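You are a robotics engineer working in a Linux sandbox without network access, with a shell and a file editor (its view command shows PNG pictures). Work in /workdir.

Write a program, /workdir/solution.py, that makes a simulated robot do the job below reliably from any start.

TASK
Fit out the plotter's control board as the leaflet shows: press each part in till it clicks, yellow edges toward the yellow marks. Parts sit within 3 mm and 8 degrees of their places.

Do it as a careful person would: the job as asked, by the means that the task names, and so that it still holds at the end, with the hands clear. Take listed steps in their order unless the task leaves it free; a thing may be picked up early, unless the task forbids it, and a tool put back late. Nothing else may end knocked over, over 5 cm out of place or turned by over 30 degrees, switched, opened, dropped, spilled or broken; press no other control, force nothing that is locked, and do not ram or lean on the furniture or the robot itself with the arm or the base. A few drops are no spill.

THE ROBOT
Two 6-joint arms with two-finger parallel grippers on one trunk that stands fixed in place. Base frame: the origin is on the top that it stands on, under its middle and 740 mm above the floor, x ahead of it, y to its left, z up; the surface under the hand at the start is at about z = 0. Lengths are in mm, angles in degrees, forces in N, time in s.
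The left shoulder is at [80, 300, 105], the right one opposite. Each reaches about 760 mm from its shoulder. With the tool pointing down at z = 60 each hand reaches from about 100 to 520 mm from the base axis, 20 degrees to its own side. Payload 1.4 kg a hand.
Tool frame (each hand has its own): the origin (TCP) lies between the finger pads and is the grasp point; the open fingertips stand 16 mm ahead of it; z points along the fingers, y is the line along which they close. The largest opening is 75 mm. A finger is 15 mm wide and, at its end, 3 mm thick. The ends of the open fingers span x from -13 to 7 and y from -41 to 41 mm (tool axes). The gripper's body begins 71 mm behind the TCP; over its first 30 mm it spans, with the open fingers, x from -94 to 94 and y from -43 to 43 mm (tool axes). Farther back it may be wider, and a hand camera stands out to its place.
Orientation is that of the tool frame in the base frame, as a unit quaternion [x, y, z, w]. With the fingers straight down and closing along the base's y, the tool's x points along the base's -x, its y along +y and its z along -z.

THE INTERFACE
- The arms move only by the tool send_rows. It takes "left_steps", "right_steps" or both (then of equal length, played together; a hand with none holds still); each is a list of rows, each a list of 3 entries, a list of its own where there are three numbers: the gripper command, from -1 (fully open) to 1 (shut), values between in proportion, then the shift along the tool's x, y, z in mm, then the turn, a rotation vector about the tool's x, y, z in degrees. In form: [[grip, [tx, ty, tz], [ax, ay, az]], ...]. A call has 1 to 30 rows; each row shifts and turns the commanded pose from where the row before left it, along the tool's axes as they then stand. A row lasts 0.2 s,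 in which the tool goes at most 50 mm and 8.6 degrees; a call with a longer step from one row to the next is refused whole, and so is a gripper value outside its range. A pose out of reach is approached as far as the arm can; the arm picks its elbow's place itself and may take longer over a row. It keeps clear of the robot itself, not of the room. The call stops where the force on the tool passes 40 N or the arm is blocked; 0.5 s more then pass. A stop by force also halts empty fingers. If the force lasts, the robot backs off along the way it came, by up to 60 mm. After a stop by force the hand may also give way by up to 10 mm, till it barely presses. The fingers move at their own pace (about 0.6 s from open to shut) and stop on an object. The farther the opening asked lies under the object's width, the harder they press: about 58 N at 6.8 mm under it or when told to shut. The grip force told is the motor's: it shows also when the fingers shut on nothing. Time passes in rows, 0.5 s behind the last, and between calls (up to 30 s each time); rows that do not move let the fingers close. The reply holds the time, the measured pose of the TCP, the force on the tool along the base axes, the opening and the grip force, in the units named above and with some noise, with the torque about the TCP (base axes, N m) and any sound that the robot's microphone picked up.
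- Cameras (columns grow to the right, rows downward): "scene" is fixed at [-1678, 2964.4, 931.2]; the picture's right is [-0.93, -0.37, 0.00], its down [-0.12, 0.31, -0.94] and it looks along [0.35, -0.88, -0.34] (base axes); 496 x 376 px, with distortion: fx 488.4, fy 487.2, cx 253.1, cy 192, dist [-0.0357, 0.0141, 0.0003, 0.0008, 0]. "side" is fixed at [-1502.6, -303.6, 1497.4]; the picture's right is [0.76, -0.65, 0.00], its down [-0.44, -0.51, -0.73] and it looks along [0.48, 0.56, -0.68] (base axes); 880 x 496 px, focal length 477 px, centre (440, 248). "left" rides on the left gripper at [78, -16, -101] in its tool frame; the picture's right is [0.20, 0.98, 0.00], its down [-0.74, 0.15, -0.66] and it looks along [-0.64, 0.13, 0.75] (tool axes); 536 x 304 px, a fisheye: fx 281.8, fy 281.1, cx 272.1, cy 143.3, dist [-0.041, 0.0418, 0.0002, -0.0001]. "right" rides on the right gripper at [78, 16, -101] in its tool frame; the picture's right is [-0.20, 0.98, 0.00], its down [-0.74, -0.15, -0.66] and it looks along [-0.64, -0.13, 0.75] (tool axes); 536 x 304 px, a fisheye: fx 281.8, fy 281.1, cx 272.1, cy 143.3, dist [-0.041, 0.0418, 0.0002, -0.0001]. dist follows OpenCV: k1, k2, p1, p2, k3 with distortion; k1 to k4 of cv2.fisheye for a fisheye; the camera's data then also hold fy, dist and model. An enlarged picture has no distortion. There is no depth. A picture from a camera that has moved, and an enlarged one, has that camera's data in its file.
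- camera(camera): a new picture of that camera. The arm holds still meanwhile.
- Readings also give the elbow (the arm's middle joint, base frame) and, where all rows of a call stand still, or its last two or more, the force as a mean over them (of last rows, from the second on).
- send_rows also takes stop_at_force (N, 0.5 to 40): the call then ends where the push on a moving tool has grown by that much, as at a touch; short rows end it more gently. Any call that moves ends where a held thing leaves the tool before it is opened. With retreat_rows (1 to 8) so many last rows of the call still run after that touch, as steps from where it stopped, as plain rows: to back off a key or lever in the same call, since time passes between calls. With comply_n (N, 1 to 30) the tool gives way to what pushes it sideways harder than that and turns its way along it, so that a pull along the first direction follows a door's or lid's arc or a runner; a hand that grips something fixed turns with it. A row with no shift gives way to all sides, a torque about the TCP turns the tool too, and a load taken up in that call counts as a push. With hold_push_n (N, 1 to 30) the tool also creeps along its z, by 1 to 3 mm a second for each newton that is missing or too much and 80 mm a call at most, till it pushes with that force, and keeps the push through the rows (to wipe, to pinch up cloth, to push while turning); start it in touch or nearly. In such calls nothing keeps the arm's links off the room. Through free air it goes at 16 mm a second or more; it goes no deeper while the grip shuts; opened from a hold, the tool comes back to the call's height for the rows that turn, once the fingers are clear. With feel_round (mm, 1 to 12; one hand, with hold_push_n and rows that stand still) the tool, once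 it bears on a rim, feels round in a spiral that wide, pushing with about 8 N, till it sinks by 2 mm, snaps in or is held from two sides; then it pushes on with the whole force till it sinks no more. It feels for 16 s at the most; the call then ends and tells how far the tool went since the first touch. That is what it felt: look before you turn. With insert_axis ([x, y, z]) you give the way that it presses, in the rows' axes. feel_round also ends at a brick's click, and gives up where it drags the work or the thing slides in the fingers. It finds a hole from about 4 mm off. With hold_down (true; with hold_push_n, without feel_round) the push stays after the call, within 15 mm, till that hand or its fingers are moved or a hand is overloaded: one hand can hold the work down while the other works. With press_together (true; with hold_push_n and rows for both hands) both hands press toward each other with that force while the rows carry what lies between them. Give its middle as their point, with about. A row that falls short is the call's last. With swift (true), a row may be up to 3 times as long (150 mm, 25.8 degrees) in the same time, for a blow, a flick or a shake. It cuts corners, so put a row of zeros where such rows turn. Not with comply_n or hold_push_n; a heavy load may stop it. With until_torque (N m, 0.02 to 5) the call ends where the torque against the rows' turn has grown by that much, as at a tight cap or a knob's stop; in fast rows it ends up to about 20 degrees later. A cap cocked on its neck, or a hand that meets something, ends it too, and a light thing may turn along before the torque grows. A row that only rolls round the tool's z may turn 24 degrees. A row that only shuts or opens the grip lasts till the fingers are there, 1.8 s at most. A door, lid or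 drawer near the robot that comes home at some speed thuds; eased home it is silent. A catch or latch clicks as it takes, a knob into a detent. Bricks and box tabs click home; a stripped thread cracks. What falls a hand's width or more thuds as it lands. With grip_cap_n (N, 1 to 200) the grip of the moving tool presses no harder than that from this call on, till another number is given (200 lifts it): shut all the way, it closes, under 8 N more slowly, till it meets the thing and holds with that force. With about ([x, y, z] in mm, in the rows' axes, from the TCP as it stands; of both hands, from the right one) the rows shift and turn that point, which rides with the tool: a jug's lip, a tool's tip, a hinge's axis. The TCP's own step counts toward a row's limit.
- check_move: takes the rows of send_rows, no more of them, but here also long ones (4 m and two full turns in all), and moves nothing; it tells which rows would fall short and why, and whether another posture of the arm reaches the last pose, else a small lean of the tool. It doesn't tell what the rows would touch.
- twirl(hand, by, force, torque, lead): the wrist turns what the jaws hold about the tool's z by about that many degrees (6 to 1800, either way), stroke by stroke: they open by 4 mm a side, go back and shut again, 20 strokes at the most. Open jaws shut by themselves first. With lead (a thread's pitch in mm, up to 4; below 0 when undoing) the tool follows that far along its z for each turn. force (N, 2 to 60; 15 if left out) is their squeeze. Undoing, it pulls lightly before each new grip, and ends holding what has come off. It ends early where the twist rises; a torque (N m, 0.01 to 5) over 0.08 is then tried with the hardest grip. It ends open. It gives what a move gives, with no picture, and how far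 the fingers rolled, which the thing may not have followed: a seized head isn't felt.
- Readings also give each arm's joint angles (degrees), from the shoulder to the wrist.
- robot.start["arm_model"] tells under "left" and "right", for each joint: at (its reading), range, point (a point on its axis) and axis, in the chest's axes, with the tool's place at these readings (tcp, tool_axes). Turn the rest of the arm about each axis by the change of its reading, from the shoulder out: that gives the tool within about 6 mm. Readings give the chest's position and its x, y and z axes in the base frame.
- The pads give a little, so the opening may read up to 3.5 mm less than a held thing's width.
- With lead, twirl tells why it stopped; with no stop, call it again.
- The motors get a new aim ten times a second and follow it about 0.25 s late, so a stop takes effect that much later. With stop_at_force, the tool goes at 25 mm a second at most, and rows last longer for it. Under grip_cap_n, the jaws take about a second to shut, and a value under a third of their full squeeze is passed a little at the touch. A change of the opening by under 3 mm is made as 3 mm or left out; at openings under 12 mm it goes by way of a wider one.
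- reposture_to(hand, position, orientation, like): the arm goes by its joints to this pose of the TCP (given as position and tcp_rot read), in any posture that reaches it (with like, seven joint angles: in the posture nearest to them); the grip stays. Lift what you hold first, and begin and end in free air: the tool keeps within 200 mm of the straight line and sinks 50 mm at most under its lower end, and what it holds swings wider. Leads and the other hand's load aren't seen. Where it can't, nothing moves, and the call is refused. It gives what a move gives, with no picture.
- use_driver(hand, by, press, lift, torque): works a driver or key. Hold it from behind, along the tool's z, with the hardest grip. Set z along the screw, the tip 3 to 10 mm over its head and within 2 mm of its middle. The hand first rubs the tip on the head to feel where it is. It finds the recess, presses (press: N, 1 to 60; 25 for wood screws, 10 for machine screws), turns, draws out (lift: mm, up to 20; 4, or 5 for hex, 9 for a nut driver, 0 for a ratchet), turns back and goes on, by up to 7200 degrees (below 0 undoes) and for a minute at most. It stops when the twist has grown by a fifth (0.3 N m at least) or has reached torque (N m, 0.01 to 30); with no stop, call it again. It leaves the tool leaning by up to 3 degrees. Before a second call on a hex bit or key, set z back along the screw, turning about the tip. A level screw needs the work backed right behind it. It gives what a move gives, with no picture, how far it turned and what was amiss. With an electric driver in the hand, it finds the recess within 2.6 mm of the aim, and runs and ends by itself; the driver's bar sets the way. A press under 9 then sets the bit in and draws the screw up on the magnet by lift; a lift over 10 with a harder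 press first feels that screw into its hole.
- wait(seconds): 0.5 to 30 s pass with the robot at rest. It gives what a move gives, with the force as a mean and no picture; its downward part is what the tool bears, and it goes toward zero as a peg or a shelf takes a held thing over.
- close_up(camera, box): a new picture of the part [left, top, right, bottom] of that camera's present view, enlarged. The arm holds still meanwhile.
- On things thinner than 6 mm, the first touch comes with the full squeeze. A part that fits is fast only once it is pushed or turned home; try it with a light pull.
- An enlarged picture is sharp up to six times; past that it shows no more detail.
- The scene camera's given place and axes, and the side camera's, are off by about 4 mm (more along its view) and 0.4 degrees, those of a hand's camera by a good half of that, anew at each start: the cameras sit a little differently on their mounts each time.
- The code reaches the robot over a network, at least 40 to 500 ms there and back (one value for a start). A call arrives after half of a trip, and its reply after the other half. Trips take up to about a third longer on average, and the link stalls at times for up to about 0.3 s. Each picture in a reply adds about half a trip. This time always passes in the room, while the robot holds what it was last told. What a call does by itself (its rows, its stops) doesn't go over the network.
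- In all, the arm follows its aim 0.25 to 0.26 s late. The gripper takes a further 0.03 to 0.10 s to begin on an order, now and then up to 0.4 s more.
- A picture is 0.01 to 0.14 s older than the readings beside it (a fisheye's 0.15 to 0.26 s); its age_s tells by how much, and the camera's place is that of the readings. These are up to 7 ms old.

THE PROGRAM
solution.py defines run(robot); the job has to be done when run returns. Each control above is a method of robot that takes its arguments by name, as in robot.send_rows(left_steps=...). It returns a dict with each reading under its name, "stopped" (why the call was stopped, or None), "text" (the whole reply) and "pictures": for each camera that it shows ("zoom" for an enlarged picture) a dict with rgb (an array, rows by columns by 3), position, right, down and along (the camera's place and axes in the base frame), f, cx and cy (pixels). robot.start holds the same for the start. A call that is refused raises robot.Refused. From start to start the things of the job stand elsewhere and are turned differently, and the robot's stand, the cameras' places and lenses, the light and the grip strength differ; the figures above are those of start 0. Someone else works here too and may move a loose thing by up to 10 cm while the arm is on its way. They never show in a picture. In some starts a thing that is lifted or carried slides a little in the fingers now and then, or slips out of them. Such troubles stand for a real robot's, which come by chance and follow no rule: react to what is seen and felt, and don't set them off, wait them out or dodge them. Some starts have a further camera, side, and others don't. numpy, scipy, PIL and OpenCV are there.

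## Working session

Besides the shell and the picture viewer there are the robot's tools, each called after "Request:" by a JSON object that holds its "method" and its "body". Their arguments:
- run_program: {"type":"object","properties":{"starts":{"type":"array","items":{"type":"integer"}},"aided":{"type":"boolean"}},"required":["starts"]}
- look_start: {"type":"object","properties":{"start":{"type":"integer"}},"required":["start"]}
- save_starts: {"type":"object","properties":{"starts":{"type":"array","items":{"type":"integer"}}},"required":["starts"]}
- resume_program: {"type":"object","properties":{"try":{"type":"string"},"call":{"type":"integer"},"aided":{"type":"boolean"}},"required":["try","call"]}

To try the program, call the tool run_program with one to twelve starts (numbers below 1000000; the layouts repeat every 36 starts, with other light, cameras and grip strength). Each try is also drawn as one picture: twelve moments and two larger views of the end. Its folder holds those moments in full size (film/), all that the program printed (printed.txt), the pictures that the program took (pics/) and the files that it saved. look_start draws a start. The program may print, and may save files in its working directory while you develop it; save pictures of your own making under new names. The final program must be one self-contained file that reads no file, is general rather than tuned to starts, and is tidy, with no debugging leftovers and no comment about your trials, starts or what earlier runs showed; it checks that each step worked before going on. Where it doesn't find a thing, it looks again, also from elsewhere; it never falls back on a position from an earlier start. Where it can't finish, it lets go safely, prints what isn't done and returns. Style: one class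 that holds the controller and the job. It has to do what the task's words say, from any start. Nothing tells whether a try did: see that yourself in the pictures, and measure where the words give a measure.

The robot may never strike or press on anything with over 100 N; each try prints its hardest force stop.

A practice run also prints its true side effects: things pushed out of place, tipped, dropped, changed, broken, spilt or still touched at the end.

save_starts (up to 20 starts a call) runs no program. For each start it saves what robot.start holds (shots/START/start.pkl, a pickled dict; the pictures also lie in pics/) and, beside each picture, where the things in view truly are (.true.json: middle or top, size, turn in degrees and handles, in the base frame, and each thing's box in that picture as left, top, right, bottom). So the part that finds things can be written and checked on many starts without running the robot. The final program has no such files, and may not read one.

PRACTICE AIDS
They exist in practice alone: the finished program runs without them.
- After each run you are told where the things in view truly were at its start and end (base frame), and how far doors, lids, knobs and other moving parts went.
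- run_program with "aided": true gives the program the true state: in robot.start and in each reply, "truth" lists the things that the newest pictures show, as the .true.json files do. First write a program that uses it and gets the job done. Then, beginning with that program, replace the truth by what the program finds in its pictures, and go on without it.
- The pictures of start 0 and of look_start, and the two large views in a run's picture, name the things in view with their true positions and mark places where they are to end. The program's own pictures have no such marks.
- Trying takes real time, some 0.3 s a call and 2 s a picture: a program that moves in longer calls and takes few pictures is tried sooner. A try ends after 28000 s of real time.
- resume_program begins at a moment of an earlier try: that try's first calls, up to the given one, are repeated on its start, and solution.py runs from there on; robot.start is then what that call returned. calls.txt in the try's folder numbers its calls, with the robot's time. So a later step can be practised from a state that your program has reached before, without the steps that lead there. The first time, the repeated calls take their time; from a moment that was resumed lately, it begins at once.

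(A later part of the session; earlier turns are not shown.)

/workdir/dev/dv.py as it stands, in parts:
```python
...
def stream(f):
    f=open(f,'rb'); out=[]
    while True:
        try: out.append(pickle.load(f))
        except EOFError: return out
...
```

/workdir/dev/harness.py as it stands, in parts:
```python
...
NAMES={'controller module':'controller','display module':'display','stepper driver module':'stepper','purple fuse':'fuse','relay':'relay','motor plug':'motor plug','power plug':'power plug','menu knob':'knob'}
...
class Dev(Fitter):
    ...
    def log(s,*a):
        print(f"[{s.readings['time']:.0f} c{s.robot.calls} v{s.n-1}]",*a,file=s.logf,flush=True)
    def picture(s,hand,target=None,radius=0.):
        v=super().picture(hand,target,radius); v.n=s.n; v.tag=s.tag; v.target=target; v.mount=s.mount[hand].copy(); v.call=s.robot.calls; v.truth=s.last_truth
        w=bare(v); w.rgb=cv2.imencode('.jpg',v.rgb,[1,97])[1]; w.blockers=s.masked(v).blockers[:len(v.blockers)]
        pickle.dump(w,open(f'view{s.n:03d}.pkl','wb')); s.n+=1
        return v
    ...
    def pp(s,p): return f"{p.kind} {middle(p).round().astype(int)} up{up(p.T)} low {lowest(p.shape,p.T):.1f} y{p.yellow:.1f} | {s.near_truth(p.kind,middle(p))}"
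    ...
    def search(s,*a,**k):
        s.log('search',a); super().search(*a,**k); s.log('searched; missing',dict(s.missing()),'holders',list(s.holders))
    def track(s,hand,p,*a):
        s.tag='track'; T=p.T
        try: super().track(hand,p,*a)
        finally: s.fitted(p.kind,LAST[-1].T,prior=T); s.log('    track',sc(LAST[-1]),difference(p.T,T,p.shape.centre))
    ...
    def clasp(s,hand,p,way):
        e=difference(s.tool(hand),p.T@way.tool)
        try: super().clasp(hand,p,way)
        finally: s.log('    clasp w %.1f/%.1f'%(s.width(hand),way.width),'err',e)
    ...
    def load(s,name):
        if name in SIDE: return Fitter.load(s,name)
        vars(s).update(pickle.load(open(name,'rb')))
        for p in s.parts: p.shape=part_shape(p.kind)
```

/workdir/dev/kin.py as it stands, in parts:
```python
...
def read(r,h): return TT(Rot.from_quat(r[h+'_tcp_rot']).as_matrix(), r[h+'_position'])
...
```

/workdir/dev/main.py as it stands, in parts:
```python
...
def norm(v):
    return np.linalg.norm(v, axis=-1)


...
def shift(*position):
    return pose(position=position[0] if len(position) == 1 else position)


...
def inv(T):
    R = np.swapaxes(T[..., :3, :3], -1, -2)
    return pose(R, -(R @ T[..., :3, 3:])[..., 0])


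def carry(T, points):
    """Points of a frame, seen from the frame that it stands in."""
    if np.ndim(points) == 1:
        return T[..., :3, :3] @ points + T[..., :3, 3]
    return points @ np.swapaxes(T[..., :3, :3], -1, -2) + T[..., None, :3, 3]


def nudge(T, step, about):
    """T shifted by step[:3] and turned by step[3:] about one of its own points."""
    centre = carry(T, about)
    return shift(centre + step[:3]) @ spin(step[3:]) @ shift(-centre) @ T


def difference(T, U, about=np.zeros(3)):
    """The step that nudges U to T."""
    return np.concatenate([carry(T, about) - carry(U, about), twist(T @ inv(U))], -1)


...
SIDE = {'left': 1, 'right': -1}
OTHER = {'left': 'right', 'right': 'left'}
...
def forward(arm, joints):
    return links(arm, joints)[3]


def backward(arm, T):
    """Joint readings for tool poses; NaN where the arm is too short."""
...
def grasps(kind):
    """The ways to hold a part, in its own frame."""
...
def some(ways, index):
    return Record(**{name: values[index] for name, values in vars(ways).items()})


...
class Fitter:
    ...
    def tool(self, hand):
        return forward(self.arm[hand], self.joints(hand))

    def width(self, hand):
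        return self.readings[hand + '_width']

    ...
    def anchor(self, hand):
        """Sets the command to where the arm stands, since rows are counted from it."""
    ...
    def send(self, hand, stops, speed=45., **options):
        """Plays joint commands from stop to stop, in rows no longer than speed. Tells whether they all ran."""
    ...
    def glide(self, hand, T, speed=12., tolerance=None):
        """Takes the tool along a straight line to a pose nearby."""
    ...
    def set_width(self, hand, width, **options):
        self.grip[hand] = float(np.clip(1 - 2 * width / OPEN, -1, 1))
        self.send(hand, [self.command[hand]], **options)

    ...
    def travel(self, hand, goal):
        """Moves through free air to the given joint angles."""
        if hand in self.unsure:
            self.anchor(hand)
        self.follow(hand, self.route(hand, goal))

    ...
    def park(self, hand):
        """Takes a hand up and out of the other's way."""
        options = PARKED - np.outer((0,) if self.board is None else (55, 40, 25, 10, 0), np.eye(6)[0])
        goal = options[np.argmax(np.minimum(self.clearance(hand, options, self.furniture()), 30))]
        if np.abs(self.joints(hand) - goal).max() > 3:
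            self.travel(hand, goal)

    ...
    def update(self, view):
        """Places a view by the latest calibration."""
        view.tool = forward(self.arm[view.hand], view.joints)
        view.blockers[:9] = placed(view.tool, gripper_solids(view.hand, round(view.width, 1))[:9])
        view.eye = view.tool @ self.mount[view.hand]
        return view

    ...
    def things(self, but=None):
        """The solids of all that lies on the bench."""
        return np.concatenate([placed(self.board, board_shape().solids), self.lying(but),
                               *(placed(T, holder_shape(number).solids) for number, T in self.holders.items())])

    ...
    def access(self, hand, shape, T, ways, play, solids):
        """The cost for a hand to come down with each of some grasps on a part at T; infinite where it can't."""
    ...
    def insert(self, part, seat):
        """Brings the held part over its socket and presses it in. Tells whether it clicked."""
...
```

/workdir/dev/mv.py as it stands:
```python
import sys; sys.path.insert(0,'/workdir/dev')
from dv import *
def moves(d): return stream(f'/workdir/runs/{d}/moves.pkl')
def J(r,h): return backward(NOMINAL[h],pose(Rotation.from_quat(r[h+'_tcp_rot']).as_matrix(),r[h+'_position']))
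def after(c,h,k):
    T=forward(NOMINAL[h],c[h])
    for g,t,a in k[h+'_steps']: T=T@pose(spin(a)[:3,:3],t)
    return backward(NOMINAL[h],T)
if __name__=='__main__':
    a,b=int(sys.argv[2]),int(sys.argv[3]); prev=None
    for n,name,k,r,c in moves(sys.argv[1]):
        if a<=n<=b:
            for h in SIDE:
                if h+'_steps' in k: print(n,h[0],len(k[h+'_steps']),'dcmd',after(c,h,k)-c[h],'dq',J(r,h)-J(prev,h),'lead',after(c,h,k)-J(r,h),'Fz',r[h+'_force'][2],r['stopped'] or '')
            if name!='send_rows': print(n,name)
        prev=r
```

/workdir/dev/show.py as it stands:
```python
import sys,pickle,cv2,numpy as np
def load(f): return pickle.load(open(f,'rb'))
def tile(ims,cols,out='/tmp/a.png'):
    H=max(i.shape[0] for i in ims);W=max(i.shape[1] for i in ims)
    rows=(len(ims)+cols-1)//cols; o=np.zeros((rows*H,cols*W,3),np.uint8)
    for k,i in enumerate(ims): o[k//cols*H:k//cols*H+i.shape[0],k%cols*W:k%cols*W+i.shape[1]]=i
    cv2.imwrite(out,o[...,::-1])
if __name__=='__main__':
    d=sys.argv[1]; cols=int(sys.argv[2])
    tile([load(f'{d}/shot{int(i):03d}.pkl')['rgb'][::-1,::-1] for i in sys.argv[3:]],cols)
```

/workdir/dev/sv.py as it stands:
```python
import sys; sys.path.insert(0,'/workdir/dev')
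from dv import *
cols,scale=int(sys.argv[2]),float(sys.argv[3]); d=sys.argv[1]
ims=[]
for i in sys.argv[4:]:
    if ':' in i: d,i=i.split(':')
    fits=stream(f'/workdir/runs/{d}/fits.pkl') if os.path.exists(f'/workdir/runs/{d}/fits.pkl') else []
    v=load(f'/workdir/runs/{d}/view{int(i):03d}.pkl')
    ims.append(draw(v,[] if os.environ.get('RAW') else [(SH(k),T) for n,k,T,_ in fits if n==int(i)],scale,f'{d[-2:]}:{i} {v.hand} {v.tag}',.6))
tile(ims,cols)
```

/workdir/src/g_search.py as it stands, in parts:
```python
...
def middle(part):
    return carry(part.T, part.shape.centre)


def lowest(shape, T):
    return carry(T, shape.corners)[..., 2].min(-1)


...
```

Request:
{"method": "run_program", "body": {"starts": [0], "aided": true}}

```text
start 0: the program ran to its end; ended at 66 s after 43 calls; force stops 0; side effects: none; picture: runs/026_start0/film.png
truly, at the start (base frame, mm): controller module middle [492.0, 237.0, 9.0], turned 74.0 degrees; display module middle [405.0, 40.0, 19.0], turned -113.0 degrees; stepper driver module middle [389.0, 356.0, 12.0], turned -61.0 degrees; stepper driver module middle [440.0, 201.0, 13.0], turned 96.0 degrees; purple fuse middle [273.0, 173.0, 2.0], turned -68.0 degrees; relay middle [482.0, -123.0, 8.0], turned 90.0 degrees; motor plug middle [363.0, -248.0, 12.0], turned 179.0 degrees; motor plug middle [505.0, -215.0, 7.0], turned -147.0 degrees; motor plug middle [224.0, -257.0, 7.0], turned 29.0 degrees; parts holder middle [341.0, 334.0, 8.0], turned -96.0 degrees; parts holder middle [334.0, -214.0, 8.0], turned -92.0 degrees; leaflet middle [658.0, 79.0, 133.0], turned -91.0 degrees
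truly, at the end (base frame, mm): controller module middle [492.0, 237.0, 9.0], turned 74.0 degrees; display module middle [405.0, 40.0, 19.0], turned -113.0 degrees; stepper driver module middle [389.0, 356.0, 12.0], turned -61.0 degrees; stepper driver module middle [440.0, 201.0, 13.0], turned 96.0 degrees; purple fuse middle [273.0, 173.0, 2.0], turned -68.0 degrees; relay middle [482.0, -123.0, 8.0], turned 90.0 degrees; motor plug middle [363.0, -248.0, 12.0], turned 179.0 degrees; motor plug middle [505.0, -215.0, 7.0], turned -147.0 degrees; motor plug middle [224.0, -257.0, 7.0], turned 29.0 degrees; power plug middle [201.0, -115.0, 6.0], turned -20.0 degrees; parts holder middle [334.0, -214.0, 8.0], turned -92.0 degrees; parts holder middle [341.0, 334.0, 8.0], turned -96.0 degrees; leaflet middle [658.0, 79.0, 133.0], turned -91.0 degrees
```

```bash
cd /workdir; cat runs/026_start0/log.txt | cut -c1-140
```

```text
[6 c4 v-1] arrived lead [ 0.1  -0.64  0.05  0.01  0.44  0.33] q [ 0.1   0.19  0.3  -0.29 -0.09 -0.03]
[7 c5 v-1]   wait lead [ 0.05 -0.62  0.01  0.02  0.44  0.27] q [ 0.15  0.17  0.34 -0.3  -0.09  0.03]
[8 c6 v-1]   wait lead [ 0.05 -0.62  0.01  0.02  0.44  0.27] q [ 0.15  0.17  0.34 -0.3  -0.09  0.03]
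[9 c7 v-1]   wait lead [ 0.07 -0.72  0.13 -0.1   0.49  0.3 ] q [ 0.13  0.27  0.22 -0.18 -0.14  0.  ]
[13 c8 v-1]   wait lead [ 0.07 -0.69  0.09 -0.09  0.49  0.3 ] q [ 0.13  0.24  0.26 -0.19 -0.14  0.  ]
[17 c9 v-1]   wait lead [ 0.06 -0.67  0.06 -0.09  0.49  0.29] q [ 0.14  0.22  0.29 -0.19 -0.14  0.01]
[17 c10 v-1] +1 lead [0.13 0.47 0.21 0.24 0.11 0.23] q [1.07 0.08 1.14 0.48 1.24 1.07]
[19 c11 v-1]   wait lead [0.09 0.47 0.21 0.24 0.11 0.33] q [1.11 0.08 1.14 0.48 1.24 0.97]
[20 c12 v-1]   wait lead [0.09 0.47 0.21 0.24 0.11 0.33] q [1.11 0.08 1.14 0.48 1.24 0.97]
[21 c13 v-1]   wait lead [0.08 0.49 0.16 0.26 0.11 0.32] q [1.12 0.06 1.19 0.46 1.24 0.98]
[25 c14 v-1]   wait lead [0.07 0.51 0.12 0.29 0.11 0.31] q [1.13 0.04 1.23 0.43 1.24 0.99]
[26 c15 v-1] +.1 lead [ 0.08  0.62 -0.18  0.42  0.26  0.32] q [1.22 0.03 1.63 0.4  1.19 1.08]
[26 c16 v-1] +.1 lead [ 0.12  0.58 -0.02  0.39  0.2   0.46] q [1.28 0.17 1.57 0.53 1.35 1.04]
[27 c17 v-1] +.1 lead [0.24 0.67 0.11 0.28 0.39 0.58] q [1.26 0.18 1.54 0.74 1.26 1.02]
[28 c18 v-1] +.1 lead [0.18 0.61 0.07 0.37 0.14 0.04] q [1.42 0.34 1.68 0.75 1.61 1.66]
[29 c19 v-1]   wait lead [ 0.14  0.59  0.05  0.34  0.04 -0.01] q [1.46 0.36 1.7  0.78 1.71 1.71]
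[30 c20 v-1]   wait lead [ 0.14  0.59  0.05  0.34  0.04 -0.01] q [1.46 0.36 1.7  0.78 1.71 1.71]
[31 c21 v-1] -.2 lead [-0.06  0.23 -0.05 -0.04 -0.17 -0.1 ] q [1.46 0.52 1.6  0.96 1.72 1.6 ]
[32 c22 v-1] -.2 lead [-0.08 -0.04 -0.2  -0.22 -0.37 -0.23] q [1.28 0.59 1.55 0.94 1.72 1.53]
[33 c23 v-1] -.2 lead [-0.18 -0.18 -0.38 -0.1  -0.26 -0.31] q [1.18 0.53 1.53 0.62 1.41 1.41]
[34 c24 v-1] -.2 lead [-0.24 -0.34  0.02 -0.18 -0.19 -0.48] q [1.04 0.49 0.93 0.5  1.14 1.38]
[35 c25 v-1] -.2 lead [-0.16 -0.55 -0.14 -0.3  -0.19 -0.39] q [0.76 0.5  0.89 0.42 0.94 1.09]
[36 c26 v-1] -.2 lead [-0.24 -0.76 -0.16 -0.26 -0.32 -0.49] q [0.64 0.51 0.71 0.18 0.87 0.99]
[37 c27 v-1] -.2 lead [-0.36 -0.8  -0.28 -0.34 -0.56 -0.58] q [0.56 0.35 0.63 0.06 0.91 0.88]
[38 c28 v-1]   wait lead [-0.38 -0.76 -0.33 -0.22 -0.61 -0.63] q [ 0.58  0.31  0.68 -0.06  0.96  0.93]
[39 c29 v-1]   wait lead [-0.37 -0.78 -0.29 -0.25 -0.61 -0.62] q [ 0.57  0.33  0.64 -0.03  0.96  0.92]
[40 c30 v-1]   wait lead [-0.37 -0.78 -0.29 -0.25 -0.61 -0.62] q [ 0.57  0.33  0.64 -0.03  0.96  0.92]
[44 c31 v-1]   wait lead [-0.3  -0.77 -0.25 -0.25 -0.51 -0.55] q [ 0.5   0.32  0.6  -0.03  0.86  0.85]
[49 c33 v-1] dither lead [ 0.05  0.03  0.03  0.05 -0.05 -0.04] q [-0.05 -0.03 -0.03 -0.05  0.05  0.04]
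[50 c34 v-1]   wait lead [ 0.06  0.01  0.05  0.04 -0.05 -0.03] q [-0.06 -0.01 -0.05 -0.04  0.05  0.03]
[51 c35 v-1]   wait lead [ 0.06  0.01  0.05  0.04 -0.05 -0.03] q [-0.06 -0.01 -0.05 -0.04  0.05  0.03]
[56 c37 v-1] dither lead [-0.07 -0.17 -0.03 -0.25 -0.18 -0.17] q [0.07 0.17 0.03 0.25 0.18 0.17]
[57 c38 v-1]   wait lead [-0.09 -0.08 -0.12 -0.14 -0.22 -0.18] q [0.09 0.08 0.12 0.14 0.22 0.18]
[58 c39 v-1]   wait lead [-0.1  -0.1  -0.08 -0.17 -0.22 -0.19] q [0.1  0.1  0.08 0.17 0.22 0.19]
[64 c41 v-1] dither lead [-0.01 -0.05 -0.23  0.02 -0.01  0.12] q [ 0.01  0.05  0.23 -0.02  0.01 -0.12]
[65 c42 v-1]   wait lead [ 0.   -0.07 -0.2   0.02 -0.01  0.13] q [-0.    0.07  0.2  -0.02  0.01 -0.13]
[66 c43 v-1]   wait lead [ 0.   -0.07 -0.18 -0.01 -0.01  0.13] q [-0.    0.07  0.18  0.01  0.01 -0.13]
```

```bash
cd /workdir; for i in 0 1 4 5; do echo == $i; grep -E 'insert |push|inserted|heard|first touch' runs/025_start$i/log.txt | python3 -c "
import sys,re
out=[]
for l in sys.stdin:
    l=l.split('] ',1)[1].strip()
    if l.startswith('insert '): out.append(l[7:].replace('down ',''))
    elif l.startswith('push'):
        m=re.findall(r'\[([^\]]*)\]',l); a=m[0].split(); b=m[1].split()
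        out[-1]+=' |'+l.split()[1]+('f' if 'feel' in l else '')+' '+(','.join(a[:3])+'>' if l.split()[1]=='8' else '')+','.join(b[:3])
    elif 'heard' in l: out[-1]+=' '+l.split('heard: ')[1][:10]
out=[o for o in out if '|' in o]
print('\n'.join(out[:26]))
"; done
```

```text
== 0
left controller -1.00 |8 -0.7,0.9,9.4>-0.1,-0.3,8.3 |12f -0.7,-0.1,7.9
left controller -1.00 |8 -0.1,0.6,10.1>0.1,0.,8.9 |12f -0.8,-1.5,8.2
left controller -1.00 |8 0.,-0.3,11.5>2.1,-2.8,9. |12f 2.,-3.1,8.5
left controller -1.00 |8 -0.1,1.7,10.9>0.1,1.6,8.7 |12f 0.5,1.5,8.4
left controller -1.00 |8 0.5,0.6,9.9>0.7,0.4,8.4 |12f 0.6,0.5,8.2
left controller -1.00 |8 0.2,0.1,10.4>0.6,0.,8.6 |12f 0.8,0.2,8.6
left controller -1.00 |8 -0.6,1.1,10.>1.1,-0.7,8.3 |12f -0.3,-0.9,8.6
left controller -1.00 |8 -0.6,0.2,11.>2.7,-2.7,8.9 |12f 2.6,-2.5,8.6
left controller -1.00 |8 0.3,-0.5,11.8>3.4,-3.7,9.5 |12f 3.5,-3.2,9.3
left controller -1.00 |8 -0.5,0.5,10.3>-0.4,1.1,8.8 |12f -0.6,1.1,8.6
left controller -1.00 |8 0.2,-0.5,12.1>3.,-3.2,8.9 |12f 2.8,-2.9,8.4
left relay -0.97 |8 0.6,-1.7,11.1>0.4,-1.7,6.6 |22 0.4,-1.9,4.4 |30 -0.2,-1.5,-1.
left relay -0.97 |8 -0.4,0.9,10.3>0.8,-0.,5.5 |22 0.4,-0.2,3.6 snap |30 -0.,0.8,-7.
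left motor plug -0.97 |8 4.8,2.2,11.4>6.1,1.2,9.9 |12f 6.6,0.3,9.5
left motor plug -0.97 |8 -0.2,0.8,10.5>3.8,-1.4,9.1 |12f 4.3,-2.2,8.6
left motor plug -0.97 |8 0.3,-0.4,11.6>0.7,-0.2,8.5 |12f 1.4,-0.9,8.2
left motor plug -0.96 |8 -0.1,0.,10.7>1.5,-0.4,9.1 |12f 2.5,-0.,8.4
left motor plug -0.96 |8 0.3,0.1,11.3>3.3,-1.5,9.1 |12f 3.8,-2.3,9.1
left motor plug -0.96 |8 -1.5,0.6,10.3>-1.3,0.9,9. |12f -1.5,1.4,5. snap |22 -1.8,1.1,-0.3
left motor plug -1.00 |8 0.6,-0.7,11.2>0.7,-0.8,10.3 |12f 2.6,0.3,9.9
left motor plug -1.00 |8 -0.,-0.1,11.>0.,-0.2,10.2 |12f 0.9,-0.4,9.4
left motor plug -1.00 |8 -0.4,-1.,11.2>-0.4,-1.3,10.5 |12f 0.9,-0.5,9.8
left motor plug -1.00 |8 -1.9,0.1,11.4>-1.9,0.6,9.4 snap | sto |12f -3.,1.,4.
== 1
right display -1.00 |8 -0.2,-0.2,10.9>2.6,2.4,6.3 |22 3.2,2.2,4.4 |30 1.7,0.1,-0.3
right display -1.00 |8 -1.1,0.3,11.6>-1.2,-0.,6.3 |22 -1.7,-0.3,4.1 |30 -3.9,-2.2,-0.6
right display -1.00 |8 -0.1,0.,11.>0.1,0.5,6.5 |22 0.1,0.6,5.8 |30 -1.5,-0.9,1.1
right display -1.00 |8 -0.3,-0.6,11.9>-0.1,0.5,6. |22 -0.2,0.7,5.6 |30 -2.,-1.1,1.2
right display -1.00 |8 0.2,0.4,9.9>2.8,2.4,6.4 |22 2.5,2.9,5.4 |30 0.5,1.,1.
right display -1.00 |8 0.6,-0.7,11.>3.1,2.,6.5 |22 2.9,1.9,5.5 |30 1.1,0.2,1.4
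right display -1.00 |8 -0.7,-0.3,11.3>0.1,0.8,6.2 |22 0.4,0.8,5.7 |30 -1.5,-0.9,1.5 thud, thud
right stepper -0.96 |8 -0.6,0.1,11.3>0.,0.7,7.2 |12f 0.7,1.2,6.9 |22 2.9,2.3,4.6 |30 2.3,2.2,-0.2
right stepper -0.96 |8 -0.3,-0.1,11.1>-0.3,-0.,5.4 snap |22 0.,0.7,-1.3
right stepper -0.96 |8 -1.1,-0.8,9.9>1.7,1.4,6.1 |22 2.6,2.6,4.2 |30 3.1,2.5,-0.7
right stepper -0.95 |8 0.6,-1.1,10.2>2.1,-1.3,4.3 snap |22 2.2,-0.3,-2.4
left motor plug -0.96 |8 3.2,1.7,8.>2.8,0.9,6. snap |22 2.2,-0.2,-1.2
left motor plug -0.87 |8 -0.6,-0.3,10.2>1.,-2.9,7.3 |12f 3.3,-3.1,5.9 |22 1.6,-4.6,4.3 |30 1.4,-4.5,-2.
left motor plug -0.85 |8 0.6,0.7,10.4>1.,0.2,8.9 |12f 2.5,-2.8,6. |22 3.,-2.7,4.5 |30 2.5,-3.,-2.
left motor plug -0.85 |8 -0.6,-0.1,9.3>-1.2,-0.8,8.8 |12f 1.,-2.4,6. |22 1.1,-2.8,4.5 |30 1.,-2.7,-1.9
left motor plug -0.85 |8 1.,0.2,10.3>0.4,-0.4,8.8 |12f 2.,-2.2,6. |22 2.6,-2.8,4.3 |30 2.4,-2.9,-2.2
left motor plug -0.86 |8 -1.4,1.,10.6>1.1,-3.3,8.2 |12f 2.3,-4.7,6.5 |22 2.2,-4.9,5.1 |30 1.9,-5.,-1.1
left motor plug -0.86 |8 -0.1,1.8,9.6>3.,-3.2,8.3 |12f 4.2,-4.,7.3
left motor plug -0.86 |8 -0.6,-0.4,9.7>-0.8,-0.2,8.8 |12f 3.5,-1.6,6.1 |22 2.9,-2.5,4.2 |30 2.1,-2.1,-3.1
left motor plug -0.86 |8 -0.1,0.4,12.6>-0.1,-0.5,7.2 |12f -0.3,-1.,5.7 |22 -0.4,-0.8,4.3 |30 -1.,-0.2,-2.3
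left motor plug -0.86 |8 -1.1,1.1,10.1>0.4,-1.4,7.4 |12f 0.9,-3.7,5.7 |22 1.,-3.8,4. |30 0.5,-2.2,5.9
left motor plug -0.86 |8 0.3,0.7,9.>-0.6,0.,8.1 |12f 1.7,-1.3,7.6
left motor plug -0.86 |8 -0.8,0.,8.9>0.9,-2.4,7.5 |12f 2.,-3.7,6.1 |22 2.4,-4.,4.4 |30 1.3,-3.,6.3
left motor plug -0.86 |8 0.6,1.1,10.1>2.,-2.5,7.8 |12f 2.,-4.2,6. |22 1.9,-4.6,4.3 |30 1.4,-4.5,-2.4
left motor plug -0.86 |8 -0.9,0.2,12.3>-0.5,-1.8,8.6 |12f 1.,-4.2,6.1 |22 1.3,-4.2,4.1 |30 1.,-4.6,6.2
left motor plug -0.86 |8 0.3,-0.3,10.8>1.7,-3.2,7.7 |12f 4.3,-3.2,5.8 |22 2.7,-4.6,4.3 |30 2.,-4.8,-2.3
== 4
left controller -1.00 |8 -0.2,-0.,10.8>5.,1.,8.3 |12f 5.,3.2,8.
left controller -1.00 |8 -0.2,-0.1,10.9>-0.1,-0.8,8.4 |12f 1.,0.4,7.9
left controller -1.00 |8 -0.4,-0.2,12.1>-0.4,-0.6,8.3 |12f 0.5,0.5,8.4
left controller -1.00 |8 0.1,0.3,10.8>3.6,0.8,8.5 |12f 4.4,1.4,8.3
left controller -1.00 |8 -0.4,-0.4,10.8>4.4,0.,8.5 |12f 5.3,0.8,8.9
left controller -1.00 |8 -1.,0.3,11.1>2.6,0.9,8. |12f 3.7,1.3,8.5
left controller -1.00 |8 0.9,-0.2,11.>1.3,0.1,8.5 |12f 1.5,1.5,8.4
left controller -1.00 |8 0.8,0.5,11.4>2.2,0.8,8.1 |12f 2.9,1.4,8.2
left controller -1.00 |8 -0.4,-0.5,10.3>-0.8,-0.9,8.5 |12f 1.9,-2.5,4.9 snap |22 1.9,-3.4,2.2
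left display -1.00 |8 -0.3,0.3,10.9>1.8,-0.7,5.5 snap |22 2.3,-0.8,-0.7
left stepper -1.00 |8 0.4,0.1,10.9>5.,0.1,8.9 |12f 5.8,0.2,8.8
left stepper -1.00 |8 0.5,0.2,10.8>0.4,0.4,8.7 |12f 1.1,1.1,8.9
left stepper -1.00 |8 0.2,-0.3,11.6>-0.,-0.2,9.5 |12f 0.7,0.6,9.3
left stepper -1.00 |8 0.7,-0.2,11.3>4.8,-0.7,8.7 |12f 5.4,0.2,8.4
left stepper -1.00 |8 1.1,0.1,11.8>1.2,0.1,8.8 |12f 1.6,0.3,8.8
left stepper -1.00 |8 -0.8,0.,10.>2.9,-0.7,9. |12f 2.5,-1.6,6.4 |22 2.4,-1.4,5. |30 0.2,-1.,0.6
left stepper -1.00 |8 -0.5,0.1,11.4>1.,0.5,9.3 |12f 1.9,1.3,9.2
left stepper -1.00 |8 -0.4,0.2,10.6>3.8,-0.2,10.1 |12f 4.4,-0.4,10.
left stepper -1.00 |8 0.3,-0.,10.6>2.2,-1.,8.1 |12f 2.8,-1.5,7.1
left stepper -1.00 |8 0.2,-0.1,10.8>3.1,-1.4,7.7 |12f 3.1,-0.4,7. |22 3.1,-0.6,6.2 |30 0.4,-0.,1.1
left stepper -1.00 |8 0.5,-0.4,11.3>0.7,-0.5,9.9 |12f 1.3,0.,9.8
left stepper -1.00 |8 0.7,-0.8,11.3>2.9,-1.3,8.8 |12f 3.1,-0.8,7.9
left stepper -1.00 |8 0.3,-0.6,11.1>2.6,-1.7,8.4 |12f 2.7,-2.4,7.7
left stepper -1.00 |8 -1.1,0.5,11.>2.9,-0.8,8.6 |12f 3.,-0.4,7.6
left stepper -1.00 |8 -0.,0.1,10.8>0.4,0.3,10.3 |12f 1.1,1.,10.4
left stepper -1.00 |8 1.,-0.1,11.2>1.2,0.,10.8 |12f 1.5,0.1,10.7
== 5
right display -1.00 |8 -0.2,0.6,10.7>4.6,2.4,7.4 |12f 5.7,3.4,8.3
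right display -1.00 |8 2.,-0.,12.4>1.9,0.9,6.9 snap | sto |22 1.9,1.1,1.5
left relay -0.71 |8 -1.2,-1.7,12.2>-1.,-3.6,11.7 |12f -0.5,-8.1,8.8
```

```bash
cd /workdir; grep -n 'insert right display' runs/025_start1/log.txt | head -1; sed -n '/insert right display/,$p' runs/025_start1/log.txt | cut -c1-170 | head -26; sed -n '/insert left relay/,$p' runs/025_start0/log.txt | cut -c1-170 | head -22
```

```text
175:[702 c354 v121]   insert right display down -1.00
[702 c354 v121]   insert right display down -1.00
[707 c356 v122]     seat 0.84 [ 0.5  0.2  0.   0.  -0.3  0.2]
[707 c357 v123]     inspect fit 0.85 col 0.29 yel 16 sh 0.73 n303 [ 0.2  0.  -0.2  0.1  0.4  0. ] y15.6
[710 c359 v124]     seat 0.86 [ 0.7  0.2 -0.1  0.1 -0.  -0.1]
[717 c364 v124]     push 8  [-0.2 -0.2 10.9 -0.2  0.1  0.2] -> [ 2.6  2.4  6.3  0.6 -0.7  0.2] F [1.7, 1.4, 9.7]
[721 c365 v124]     push 22  [ 2.6  2.4  6.3  0.6 -0.7  0.2] -> [ 3.2  2.2  4.4  1.1 -1.8  0.2] F [-1.0, 0.8, 22.5]
[725 c366 v124]     push 30  [ 3.2  2.2  4.4  1.1 -1.8  0.2] -> [ 1.7  0.1 -0.3  0.7 -2.2  0.1] F [-2.1, -0.5, 30.0]
[727 c368 v124]   inserted False
[727 c368 v124] STEP 1 display cpu 102 real 537
[727 c368 v124]   insert right display down -1.00
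[728 c370 v125]     seat 0.83 [ 0.8 -0.3  0.2  0.1 -0.3  0. ]
[728 c371 v126]     inspect fit 0.79 col 0.19 yel 14 sh 0.73 n317 [-0.2  0.2 -0.7 -1.6 -1.9  0.5] y16.5
[731 c373 v127]     seat 0.85 [ 0.1  0.9 -0.3 -0.  -0.1  0.1]
[740 c379 v127]     push 8  [-1.1  0.3 11.6 -0.1  0.  -0.1] -> [-1.2 -0.   6.3  0.  -0.3 -0. ] F [2.2, 2.4, 8.7]
[744 c380 v127]     push 22  [-1.2 -0.   6.3  0.  -0.3 -0. ] -> [-1.7 -0.3  4.1 -0.  -1.6  0.3] F [-3.2, 3.1, 22.2]
[747 c381 v127]     push 30  [-1.7 -0.3  4.1 -0.  -1.6  0.3] -> [-3.9 -2.2 -0.6 -0.5 -1.7  0.3] F [-4.7, 3.8, 30.6]
[750 c383 v127]   inserted False
[750 c383 v127] STEP 1 display cpu 103 real 555
[750 c383 v127]   insert right display down -1.00
[751 c385 v128]     seat 0.82 [ 1.1 -1.   0.2  0.1 -0.3 -0.1]
[751 c386 v129]     inspect fit 0.83 col 0.16 yel 14 sh 0.73 n307 [-0.1 -0.1 -0.5  0.8 -0.2 -0.7] y17.4
[753 c388 v130]     seat 0.85 [ 0.5  0.4 -0.4  0.  -0.1 -0. ]
[758 c390 v130]     push 8  [-0.1  0.  11.  -0.2  0.2  0. ] -> [ 0.1  0.5  6.5  0.1 -0.2  0.1] F [0.6, 2.3, 9.1]
[762 c391 v130]     push 22  [ 0.1  0.5  6.5  0.1 -0.2  0.1] -> [ 0.1  0.6  5.8  0.6 -1.1  0.1] F [0.7, 3.8, 22.4]
[765 c392 v130]     push 30  [ 0.1  0.6  5.8  0.6 -1.1  0.1] -> [-1.5 -0.9  1.1  0.4 -1.3  0.3] F [-1.9, 2.4, 30.6]
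[768 c394 v130]   inserted False
[1136 c589 v170]   insert left relay down -0.97
[1139 c591 v171]     seat 0.85 [-3.6 -0.  -0.9  0.1  0.1 -0.1]
[1139 c592 v172]     inspect fit 0.77 col 0.12 yel 122 sh 0.85 n172 [ 0.1  0.  -0.   0.3  0.2  0.1] y11.9
[1141 c594 v173]     seat 0.84 [-0.1  0.1  0.1 -0.  -0.   0. ]
[1150 c600 v173]     push 8  [ 0.6 -1.7 11.1 -0.4  0.1 -0.1] -> [ 0.4 -1.7  6.6 -1.  -0.4 -0.3] F [0.9, -1.3, 8.0]
[1153 c601 v173]     push 22  [ 0.4 -1.7  6.6 -1.  -0.4 -0.3] -> [ 0.4 -1.9  4.4 -2.8 -1.8 -0.8] F [-2.9, 3.3, 20.5]
[1157 c602 v173]     push 30  [ 0.4 -1.9  4.4 -2.8 -1.8 -0.8] -> [-0.2 -1.5 -1.  -3.5 -2.3 -1.4] F [-5.3, 6.3, 28.7]
[1159 c604 v173]   inserted False
[1159 c604 v173] STEP 6 relay cpu 130 real 956
[1159 c604 v173]   insert left relay down -0.97
[1160 c606 v174]     seat 0.84 [-2.2  1.2 -1.2  0.1  0.1  0.1]
[1160 c607 v175]     inspect fit 0.78 col 0.17 yel 124 sh 0.85 n173 [ 0.   0.  -0.1  0.   0.   0.1] y12.9
[1162 c609 v176]     seat 0.85 [-0.7 -0.9  0.7 -0.  -0.1 -0.1]
[1171 c615 v176]     push 8  [-0.4  0.9 10.3  0.1  0.3 -0.1] -> [ 0.8 -0.   5.5 -0.4 -0.3 -0.3] F [1.6, -3.2, 7.6]
[1175 c616 v176]     push 22  [ 0.8 -0.   5.5 -0.4 -0.3 -0.3] -> [ 0.4 -0.2  3.6 -2.3 -1.7 -0.7] F [-0.8, 1.9, 20.6]
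[1175 c617 v176]   >> heard: snap
[1178 c617 v176]     push 30  [ 0.4 -0.2  3.6 -2.3 -1.7 -0.7] -> [-0.   0.8 -7.  -2.9 -2.2 -0.9] F [-3.3, 4.3, 29.0]
[1182 c620 v176]   inserted True
[1182 c620 v176] STEP 7 motor plug cpu 131 real 975
[1182 c620 v176]   take right motor plug [ 364 -247   11] up[ 0.  1. -0.] low 4.6 y3.0 | d[ 1  1 -1] tilt 90 yaw 179.0 w 22.0 cost 42 down -0.97
[1192 c624 v177]     track fit 0.65 col 0.75 yel -9 sh 1.00 n280 [ 0.7  0.9  1.3  0.3 -0.6 -0. ]
[1194 c626 v178]     track fit 0.63 col 0.73 yel -4 sh 1.00 n279 [ 0.3 -0.9 -0.2 -0.6 -0.7  0.1]
```

```bash
cd /workdir; sed -n '/searched/,$p' runs/025_start5/log.txt | cut -c1-170 | head -24; python3 dev/sv.py 025_start5 4 .75 $(grep -A12 -m1 'STEP 0' runs/025_start5/log.txt | grep -E 'track|inspect|seat' | sed 's/.* v\([0-9]*\)\].*/\1/' | head -4)
```

```text
[230 c107 v48] searched; missing {} holders [0, 1]
[230 c107 v48] STEP 0 controller cpu 57 real 198
[230 c107 v48]   take right controller [395  66  20] up[0. 0. 1.] low 11.1 y3.0 | d[0 0 1] tilt 2 yaw 166.0 w 18.5 cost 15 down -0.87
[237 c111 v49]     track fit 0.71 col 0.66 yel 61 sh 1.00 n423 [-0.1 -1.2 -0.7  0.3 -0.6  0. ]
[240 c113 v50]     track fit 0.64 col 0.42 yel 39 sh 1.00 n391 [-0.4  0.6 -0.5  0.3 -0.5  0.2]
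[247 c119 v50]     clasp w 17.3/18.5 err [ 0.2  0.1  0.5 -0.1  0.   0.1]
[249 c121 v51]     inspect fit 0.64 col 0.50 yel 10 sh 0.77 n254 [ 0.8  0.3 -0.5  0.6 -2.6 -0.7] y6.0
[249 c121 v51] STEP 0 controller cpu 59 real 211
[249 c121 v51]   insert right controller down -0.89
[254 c124 v52]   SETBACK the socket is not to be seen ['advance', 'insert', 'sight_seat']
[254 c124 v52] STEP 0 controller cpu 59 real 216
[254 c124 v52]   insert right controller down -0.89
[255 c126 v53]   SETBACK the socket is not to be seen ['advance', 'insert', 'sight_seat']
[255 c126 v53] STEP 0 controller cpu 59 real 218
[255 c126 v53]   insert right controller down -0.89
[257 c128 v54]   SETBACK the socket is not to be seen ['advance', 'insert', 'sight_seat']
[257 c128 v54] STEP 0 controller cpu 59 real 220
[257 c128 v54]   insert right controller down -0.89
[258 c130 v55]   SETBACK the socket is not to be seen ['advance', 'insert', 'sight_seat']
[258 c130 v55] STEP 0 controller cpu 59 real 222
[258 c130 v55]   insert right controller down -0.89
[260 c132 v56]   SETBACK the socket is not to be seen ['advance', 'insert', 'sight_seat']
[260 c132 v56] STEP 0 controller cpu 59 real 224
[260 c132 v56]   insert right controller down -0.89
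```

View /tmp/a.png

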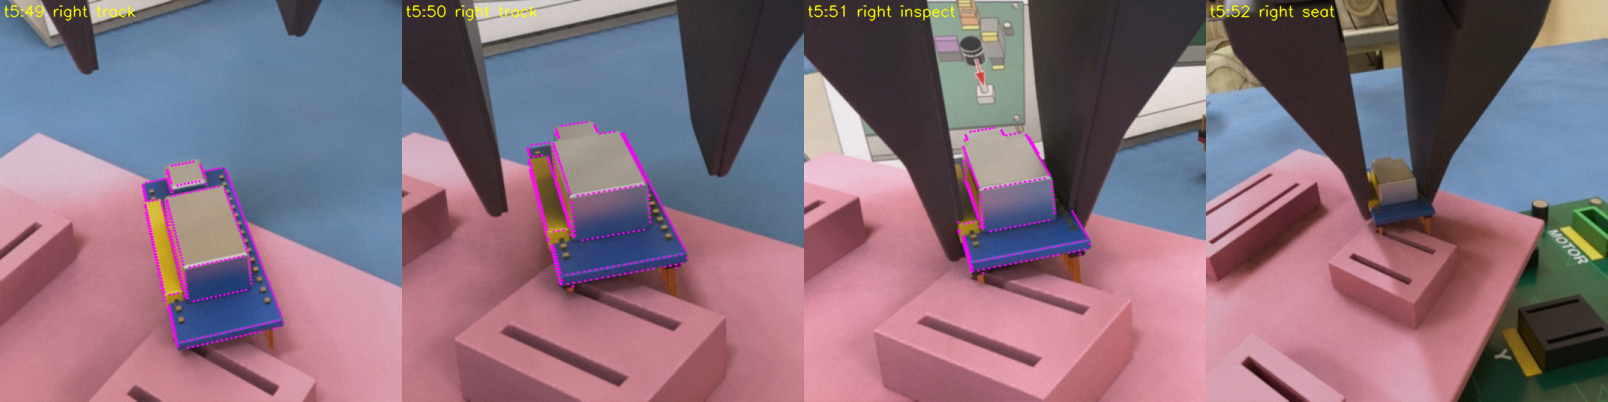

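```bash
cd /workdir; sed -n '/STEP 1 display/,/STEP 6/p' runs/025_start0/log.txt | grep -v STEP | cut -c1-200 | head -64
```

```text
[600 c274 v86]   set_aside controller
[617 c283 v86]   take left display [406  42  18] up[-0. -0.  1.] low 9.4 y3.0 | d[ 1  2 -1] tilt 0 yaw -113.0 w 19.9 cost 15 down -1.00
[625 c286 v87]     track fit 0.86 col 0.72 yel 107 sh 1.00 n527 [ 0.6 -1.2  0.3 -0.  -0.  -0.4]
[627 c288 v88]     track fit 0.84 col 0.54 yel 85 sh 0.98 n457 [ 0.1 -0.3 -0.  -0.1  0.  -0. ]
[635 c294 v88]     clasp w 18.8/19.9 err [-1.1 -0.  -0.5  0.1  0.2  0.1]
[637 c296 v89]     inspect fit 0.86 col 0.28 yel 13 sh 0.73 n307 [ 0.9 -0.1 -0.4  0.1 -0.1  0. ] y5.8
[637 c296 v89]   insert left display down -1.00
[637 c297 v89]   >> stopped in row 4 (left hand): the held thing left the tool
[639 c297 v89]   SETBACK the arm was stopped on its way ['advance', 'insert', 'travel', 'follow']
[640 c298 v89]   insert left display down -1.00
[641 c299 v89]   SETBACK the part has left the fingers ['advance', 'insert', 'check_hold']
[641 c299 v89] search (array([283.4,  18.9,  69.5]),)
[644 c301 v90] overlook left [450.  66. 300.]
[646 c303 v91] overlook left [317. -18. 381.]
[649 c305 v92] overlook left [239. 111. 338.]
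[652 c307 v93] overlook left [295. 332. 311.]
[655 c309 v94] examine [422.  42.  12.] ['display'] best 1.23 display [407  40  16] up[0. 0. 1.] low 7.5 y1.0 | d[ 1  0 -1] tilt 1 yaw -114.0
[659 c311 v95]   study ok display [407  41  17] up[0. 0. 1.] low 8.4 y3.0 | d[1 1 0] tilt 1 yaw -114.0
[659 c311 v95] searched; missing {} holders [0, 1]
[659 c311 v95]   take left display [407  41  17] up[0. 0. 1.] low 8.4 y3.0 | d[1 1 0] tilt 1 yaw -114.0 w 19.9 cost 14 down -1.00
[665 c314 v96]     track fit 0.86 col 0.72 yel 109 sh 1.00 n480 [ 1.1  1.  -1.   0.1  0.1  0.3]
[667 c316 v97]     track fit 0.85 col 0.54 yel 106 sh 1.00 n485 [ 1.   0.2 -0.7  0.  -0.1  0.1]
[671 c319 v97]     clasp w 18.8/19.9 err [-0.2  0.1 -0.4  0.1 -0.1 -0. ]
[673 c321 v98]     inspect fit 0.84 col 0.29 yel 31 sh 0.78 n318 [ 0.9  0.2  0.  -2.6 -0.1  0.6] y6.0
[673 c321 v98]   insert left display down -1.00
[673 c322 v98]   >> stopped in row 5 (left hand): the held thing left the tool
[675 c322 v98]   SETBACK the arm was stopped on its way ['advance', 'insert', 'travel', 'follow']
[676 c323 v98]   insert left display down -1.00
[677 c324 v98]   SETBACK the part has left the fingers ['advance', 'insert', 'check_hold']
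[677 c324 v98] search (array([283.3,  18.9,  69.4]),)
[681 c326 v99] overlook left [254.   2. 350.]
[694 c330 v100] overlook right [ 391. -269.  324.]
[696 c332 v101] overlook right [ 432. -171.  365.]
[706 c335 v102] overlook left [164. 380. 331.]
[717 c338 v103] examine [419.  48.  12.] ['display'] best 1.24 display [406  40  15] up[0. 0. 1.] low 6.6 y1.0 | d[ 0  0 -2] tilt 1 yaw -114.0
[721 c340 v104]   study ok display [406  41  16] up[0. 0. 1.] low 7.6 y3.0 | d[ 0  1 -1] tilt 1 yaw -114.0
[721 c340 v104] searched; missing {} holders [0, 1]
[721 c340 v104]   take left display [406  41  16] up[0. 0. 1.] low 7.6 y3.0 | d[ 0  1 -1] tilt 1 yaw -114.0 w 19.9 cost 15 down -1.00
[735 c344 v105]     track fit 0.86 col 0.77 yel 108 sh 1.00 n525 [ 1.4  0.7 -0.4  0.3  0.1  0.1]
[737 c346 v106]     track fit 0.84 col 0.57 yel 105 sh 1.00 n485 [ 0.3  1.2 -1.1  0.   0.2  0.1]
[748 c354 v106]     clasp w 29.6/19.9 err [-0.6  1.3 -2.8  0.2  0.1  0.3]
[748 c354 v106]   SETBACK the fingers did not shut on the part ['advance', 'take', 'clasp']
[748 c354 v106] search (array([408.1,  42.6,  14.6]),)
[750 c356 v107] overlook left [320.  82. 332.]
[753 c358 v108] overlook left [260. -19. 407.]
[765 c361 v109] overlook right [386. -22. 360.]
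[767 c363 v110] overlook right [386. -96. 323.]
[770 c365 v111] examine [56. -6. 12.] ['display'] best 0.29 NONE d[-350  -46   -5] tilt 1 yaw -114.0
[778 c368 v112] overlook left [438. 297. 330.]
[781 c370 v113] examine [422.  42.  12.] ['display'] best 1.29 display [403  40  16] up[0. 0. 1.] low 7.8 y1.0 | d[-3  0 -1] tilt 1 yaw -114.0
[790 c373 v114]   study ok display [406  39  16] up[0. 0. 1.] low 7.6 y3.0 | d[ 0 -1 -1] tilt 1 yaw -114.0
[790 c373 v114] searched; missing {} holders [0, 1]
[790 c373 v114]   take left display [406  39  16] up[0. 0. 1.] low 7.6 y3.0 | d[ 0 -1 -1] tilt 1 yaw -114.0 w 19.9 cost 15 down -1.00
[801 c377 v115]     track fit 0.86 col 0.77 yel 110 sh 1.00 n480 [ 1.8  2.2 -0.6  0.1  0.2  0. ]
[803 c379 v116]     track fit 0.85 col 0.53 yel 103 sh 1.00 n485 [ 0.3  0.9 -0.1 -0.   0.1  0.1]
[810 c385 v116]     clasp w 18.8/19.9 err [-0.4 -1.   0.9  0.1 -0.1 -0.1]
[812 c387 v117]     inspect fit 0.86 col 0.11 yel 23 sh 0.75 n306 [-0.6  0.2 -0.3 -2.7 -0.4  0.7] y6.0
[812 c387 v117]   insert left display down -1.00
[812 c388 v117]   >> stopped in row 4 (left hand): the held thing left the tool
[814 c388 v117]   SETBACK the arm was stopped on its way ['advance', 'insert', 'travel', 'follow']
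[815 c389 v117]   insert left display down -1.00
[816 c390 v117]   SETBACK the part has left the fingers ['advance', 'insert', 'check_hold']
[816 c390 v117] search (array([283.8,  18.5,  67.9]),)
[818 c392 v118] overlook left [394. 146. 310.]
```

```bash
cd /workdir; python3 dev/mv.py 025_start0 294 297 | cut -c1-200; python3 - <<'E'
import sys; sys.path.insert(0,'/workdir/dev')
from dv import *
for n,name,k,r,c in stream('/workdir/runs/025_start0/moves.pkl'):
    if 293<=n<=297: print(n,r['left_position'],r['left_force'],r['left_width'])
for n,name,k,r,c in stream('/workdir/runs/025_start5/moves.pkl'):
    if 118<=n<=123: print(n,r['right_position'],r['right_force'],r['right_width'])
E
RAW=1 python3 dev/sv.py 025_start0 4 .75 88 89 94 95
```

```text
294 l 1 dcmd [-0.  0.  0.  0.  0.  0.] dq [-0.07  0.03 -0.34  0.48 -0.19 -0.07] lead [ 0.12 -0.5  -0.   -0.36 -0.02 -0.12] Fz 0.6 
295 l 6 dcmd [ -0.26   1.19 -12.24  12.31   0.02  -0.02] dq [-0.47  4.73 -8.25  7.45 -0.96 -0.58] lead [ 0.33 -4.04 -4.    4.5   0.96  0.43] Fz -19.1 
297 l 4 dcmd [ 13.28 -15.31  23.72  -9.63   0.21  36.97] dq [ 13.82 -20.05  19.2   -5.58   1.56  36.66] lead [-0.21  0.7   0.53  0.45 -0.38  0.74] Fz 1.2 stopped in row 4 (left hand): the held thing l
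293 [409.5, 46.4, 42.1] [-0.4, 1.2, -1.0] 33.2
294 [409.1, 46.7, 43.3] [3.3, -1.4, 0.6] 18.8
295 [409.6, 47.4, 44.7] [-3.8, 5.2, -19.1] 18.8
297 [289.7, 20.7, 101.1] [-0.6, -0.5, 1.2] 0.0
118 [390.8, 62.4, 29.4] [0.3, -1.2, -0.6] 32.3
119 [390.7, 62.7, 29.3] [0.6, 0.1, -0.7] 17.3
120 [390.6, 57.6, 71.8] [-5.0, -8.1, -3.9] 17.3
123 [285.2, -114.6, 76.7] [2.3, 1.4, -1.1] 17.3
```

View /tmp/a.png

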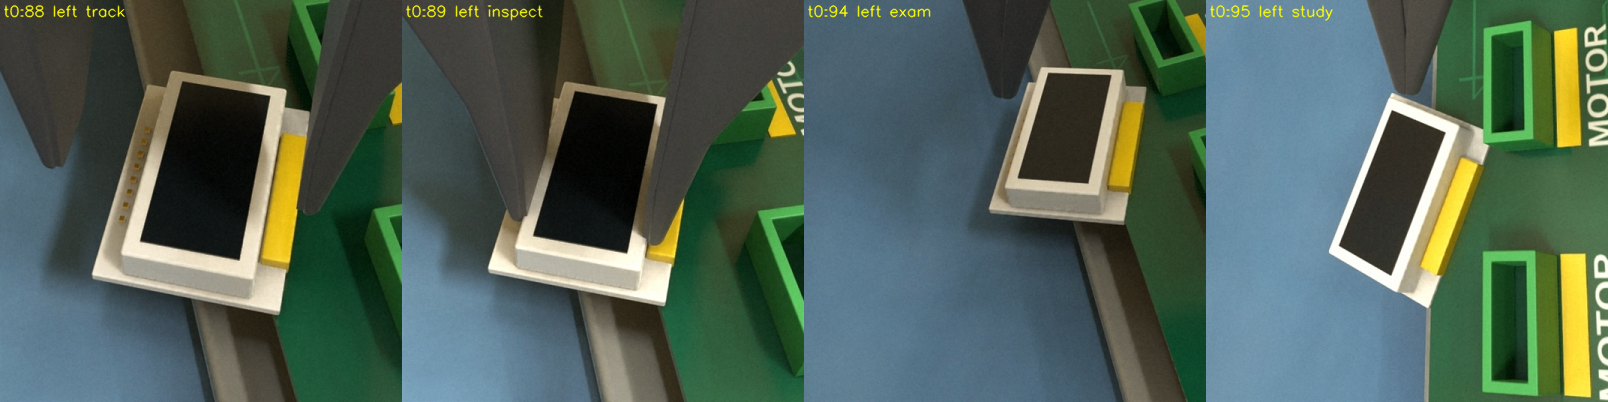

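```bash
cd /workdir
mkdir -p dev/states; for i in 0 1 2 3 4 5; do cp runs/024_start$i/state*.pkl dev/states/$i.pkl; done
python3 - <<'E'
import sys; sys.path.insert(0,'/workdir/dev')
from dv import *
json.dump({str(i):load(f'/workdir/runs/024_start{i}/start.pkl')['pictures']['left']['f'] for i in range(6)},open('/workdir/dev/states/index.json','w'))
print(open('/workdir/dev/states/index.json').read())
E
cat >> dev/harness.py <<'E'
def surveyed(robot,cls=Dev):
    f=cls(robot); index=json.load(open('/workdir/dev/states/index.json')); fl=robot.start['pictures']['left']['f']
    f.number=next(k for k,v in index.items() if v==fl)
    keep={k:getattr(f,k) for k in('readings','command','unsure','grip','n')}
    f.load(f'/workdir/dev/states/{f.number}.pkl'); vars(f).update(keep)
    for h in SIDE: f.park(h)
    return f
E
cat > solution.py <<'E'
import sys; sys.path.insert(0,'/workdir/dev')
from harness import *
def run(robot):
    f=surveyed(robot)
    for p in list(f.parts):
        loc=carry(inv(f.board),middle(p))
        if not(p.T[2,2]>.9 and abs(loc[0])<125 and abs(loc[1])<88 and lowest(p.shape,p.T)>5): continue
        ways=grasps(p.kind); best=min(((c.min(),h,c.argmin()) for h in SIDE for c in [3*ways.cost+f.access(h,p.shape,p.T,ways,7,f.things(p))]))
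        if not np.isfinite(best[0]): f.log('no grasp',f.pp(p)); continue
        h=best[1]; way=some(ways,best[2]); f.log('PART',f.pp(p),loc,h,way.width,best[0],(p.T@way.tool)[:3,1])
        f.park(OTHER[h]); f.set_width(h,way.width+9); f.travel(h,backward(f.arm[h],shift(0,0,50)@p.T@way.tool))
        f.track(h,p,2,1); f.glide(h,shift(0,0,14)@p.T@way.tool); f.track(h,p,.7,.4); f.glide(h,p.T@way.tool,5,.5); f.clasp(h,p,way)
        T0=f.tool(h); q0=f.command[h].copy(); C0=forward(f.arm[h],q0)
        def go(step,w,look=False):
            ok=f.send(h,[backward(f.arm[h],nudge(C0,np.array(step,float),10*Z))]*3,20)
            t=''
            if look:
                f.picture(h,middle(p),35); t=[(u['centre'],u['yaw'],u.get('tilt')) for u in f.last_truth if NAMES.get(u['name'])==p.kind and norm(u['centre']-middle(p))<50]
            d=difference(f.tool(h),T0,10*Z); f.log(w,step,'moved',d,'F',f.readings[h+'_force'],'w',f.width(h),t); return ok,d
        free=False
        for a in (15,-15,0):
            ok,d=go([0,0,0,0,0,a],'twist',True)
        out=f.board[:3,1]*np.sign(loc[1]) if 75-abs(loc[1])<112-abs(loc[0]) else f.board[:3,0]*np.sign(loc[0])
        for a in (20,45,0):
            ok,d=go([*(a*out).round(),0,0,0],'slide',a==45)
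        for z in (20,35,50,60,70,80):
            ok,d=go([0,0,z,0,0,0],'pull',z>40)
            if not ok or d[2]>15: break
        f.anchor(h); f.set_width(h,way.width+8); p.hand=None; f.glide(h,shift(0,0,50)@f.tool(h)); f.park(h)
E
```

```text
{"0": 281.8, "1": 281.8, "2": 281.8, "3": 281.8, "4": 281.8, "5": 281.8}
```

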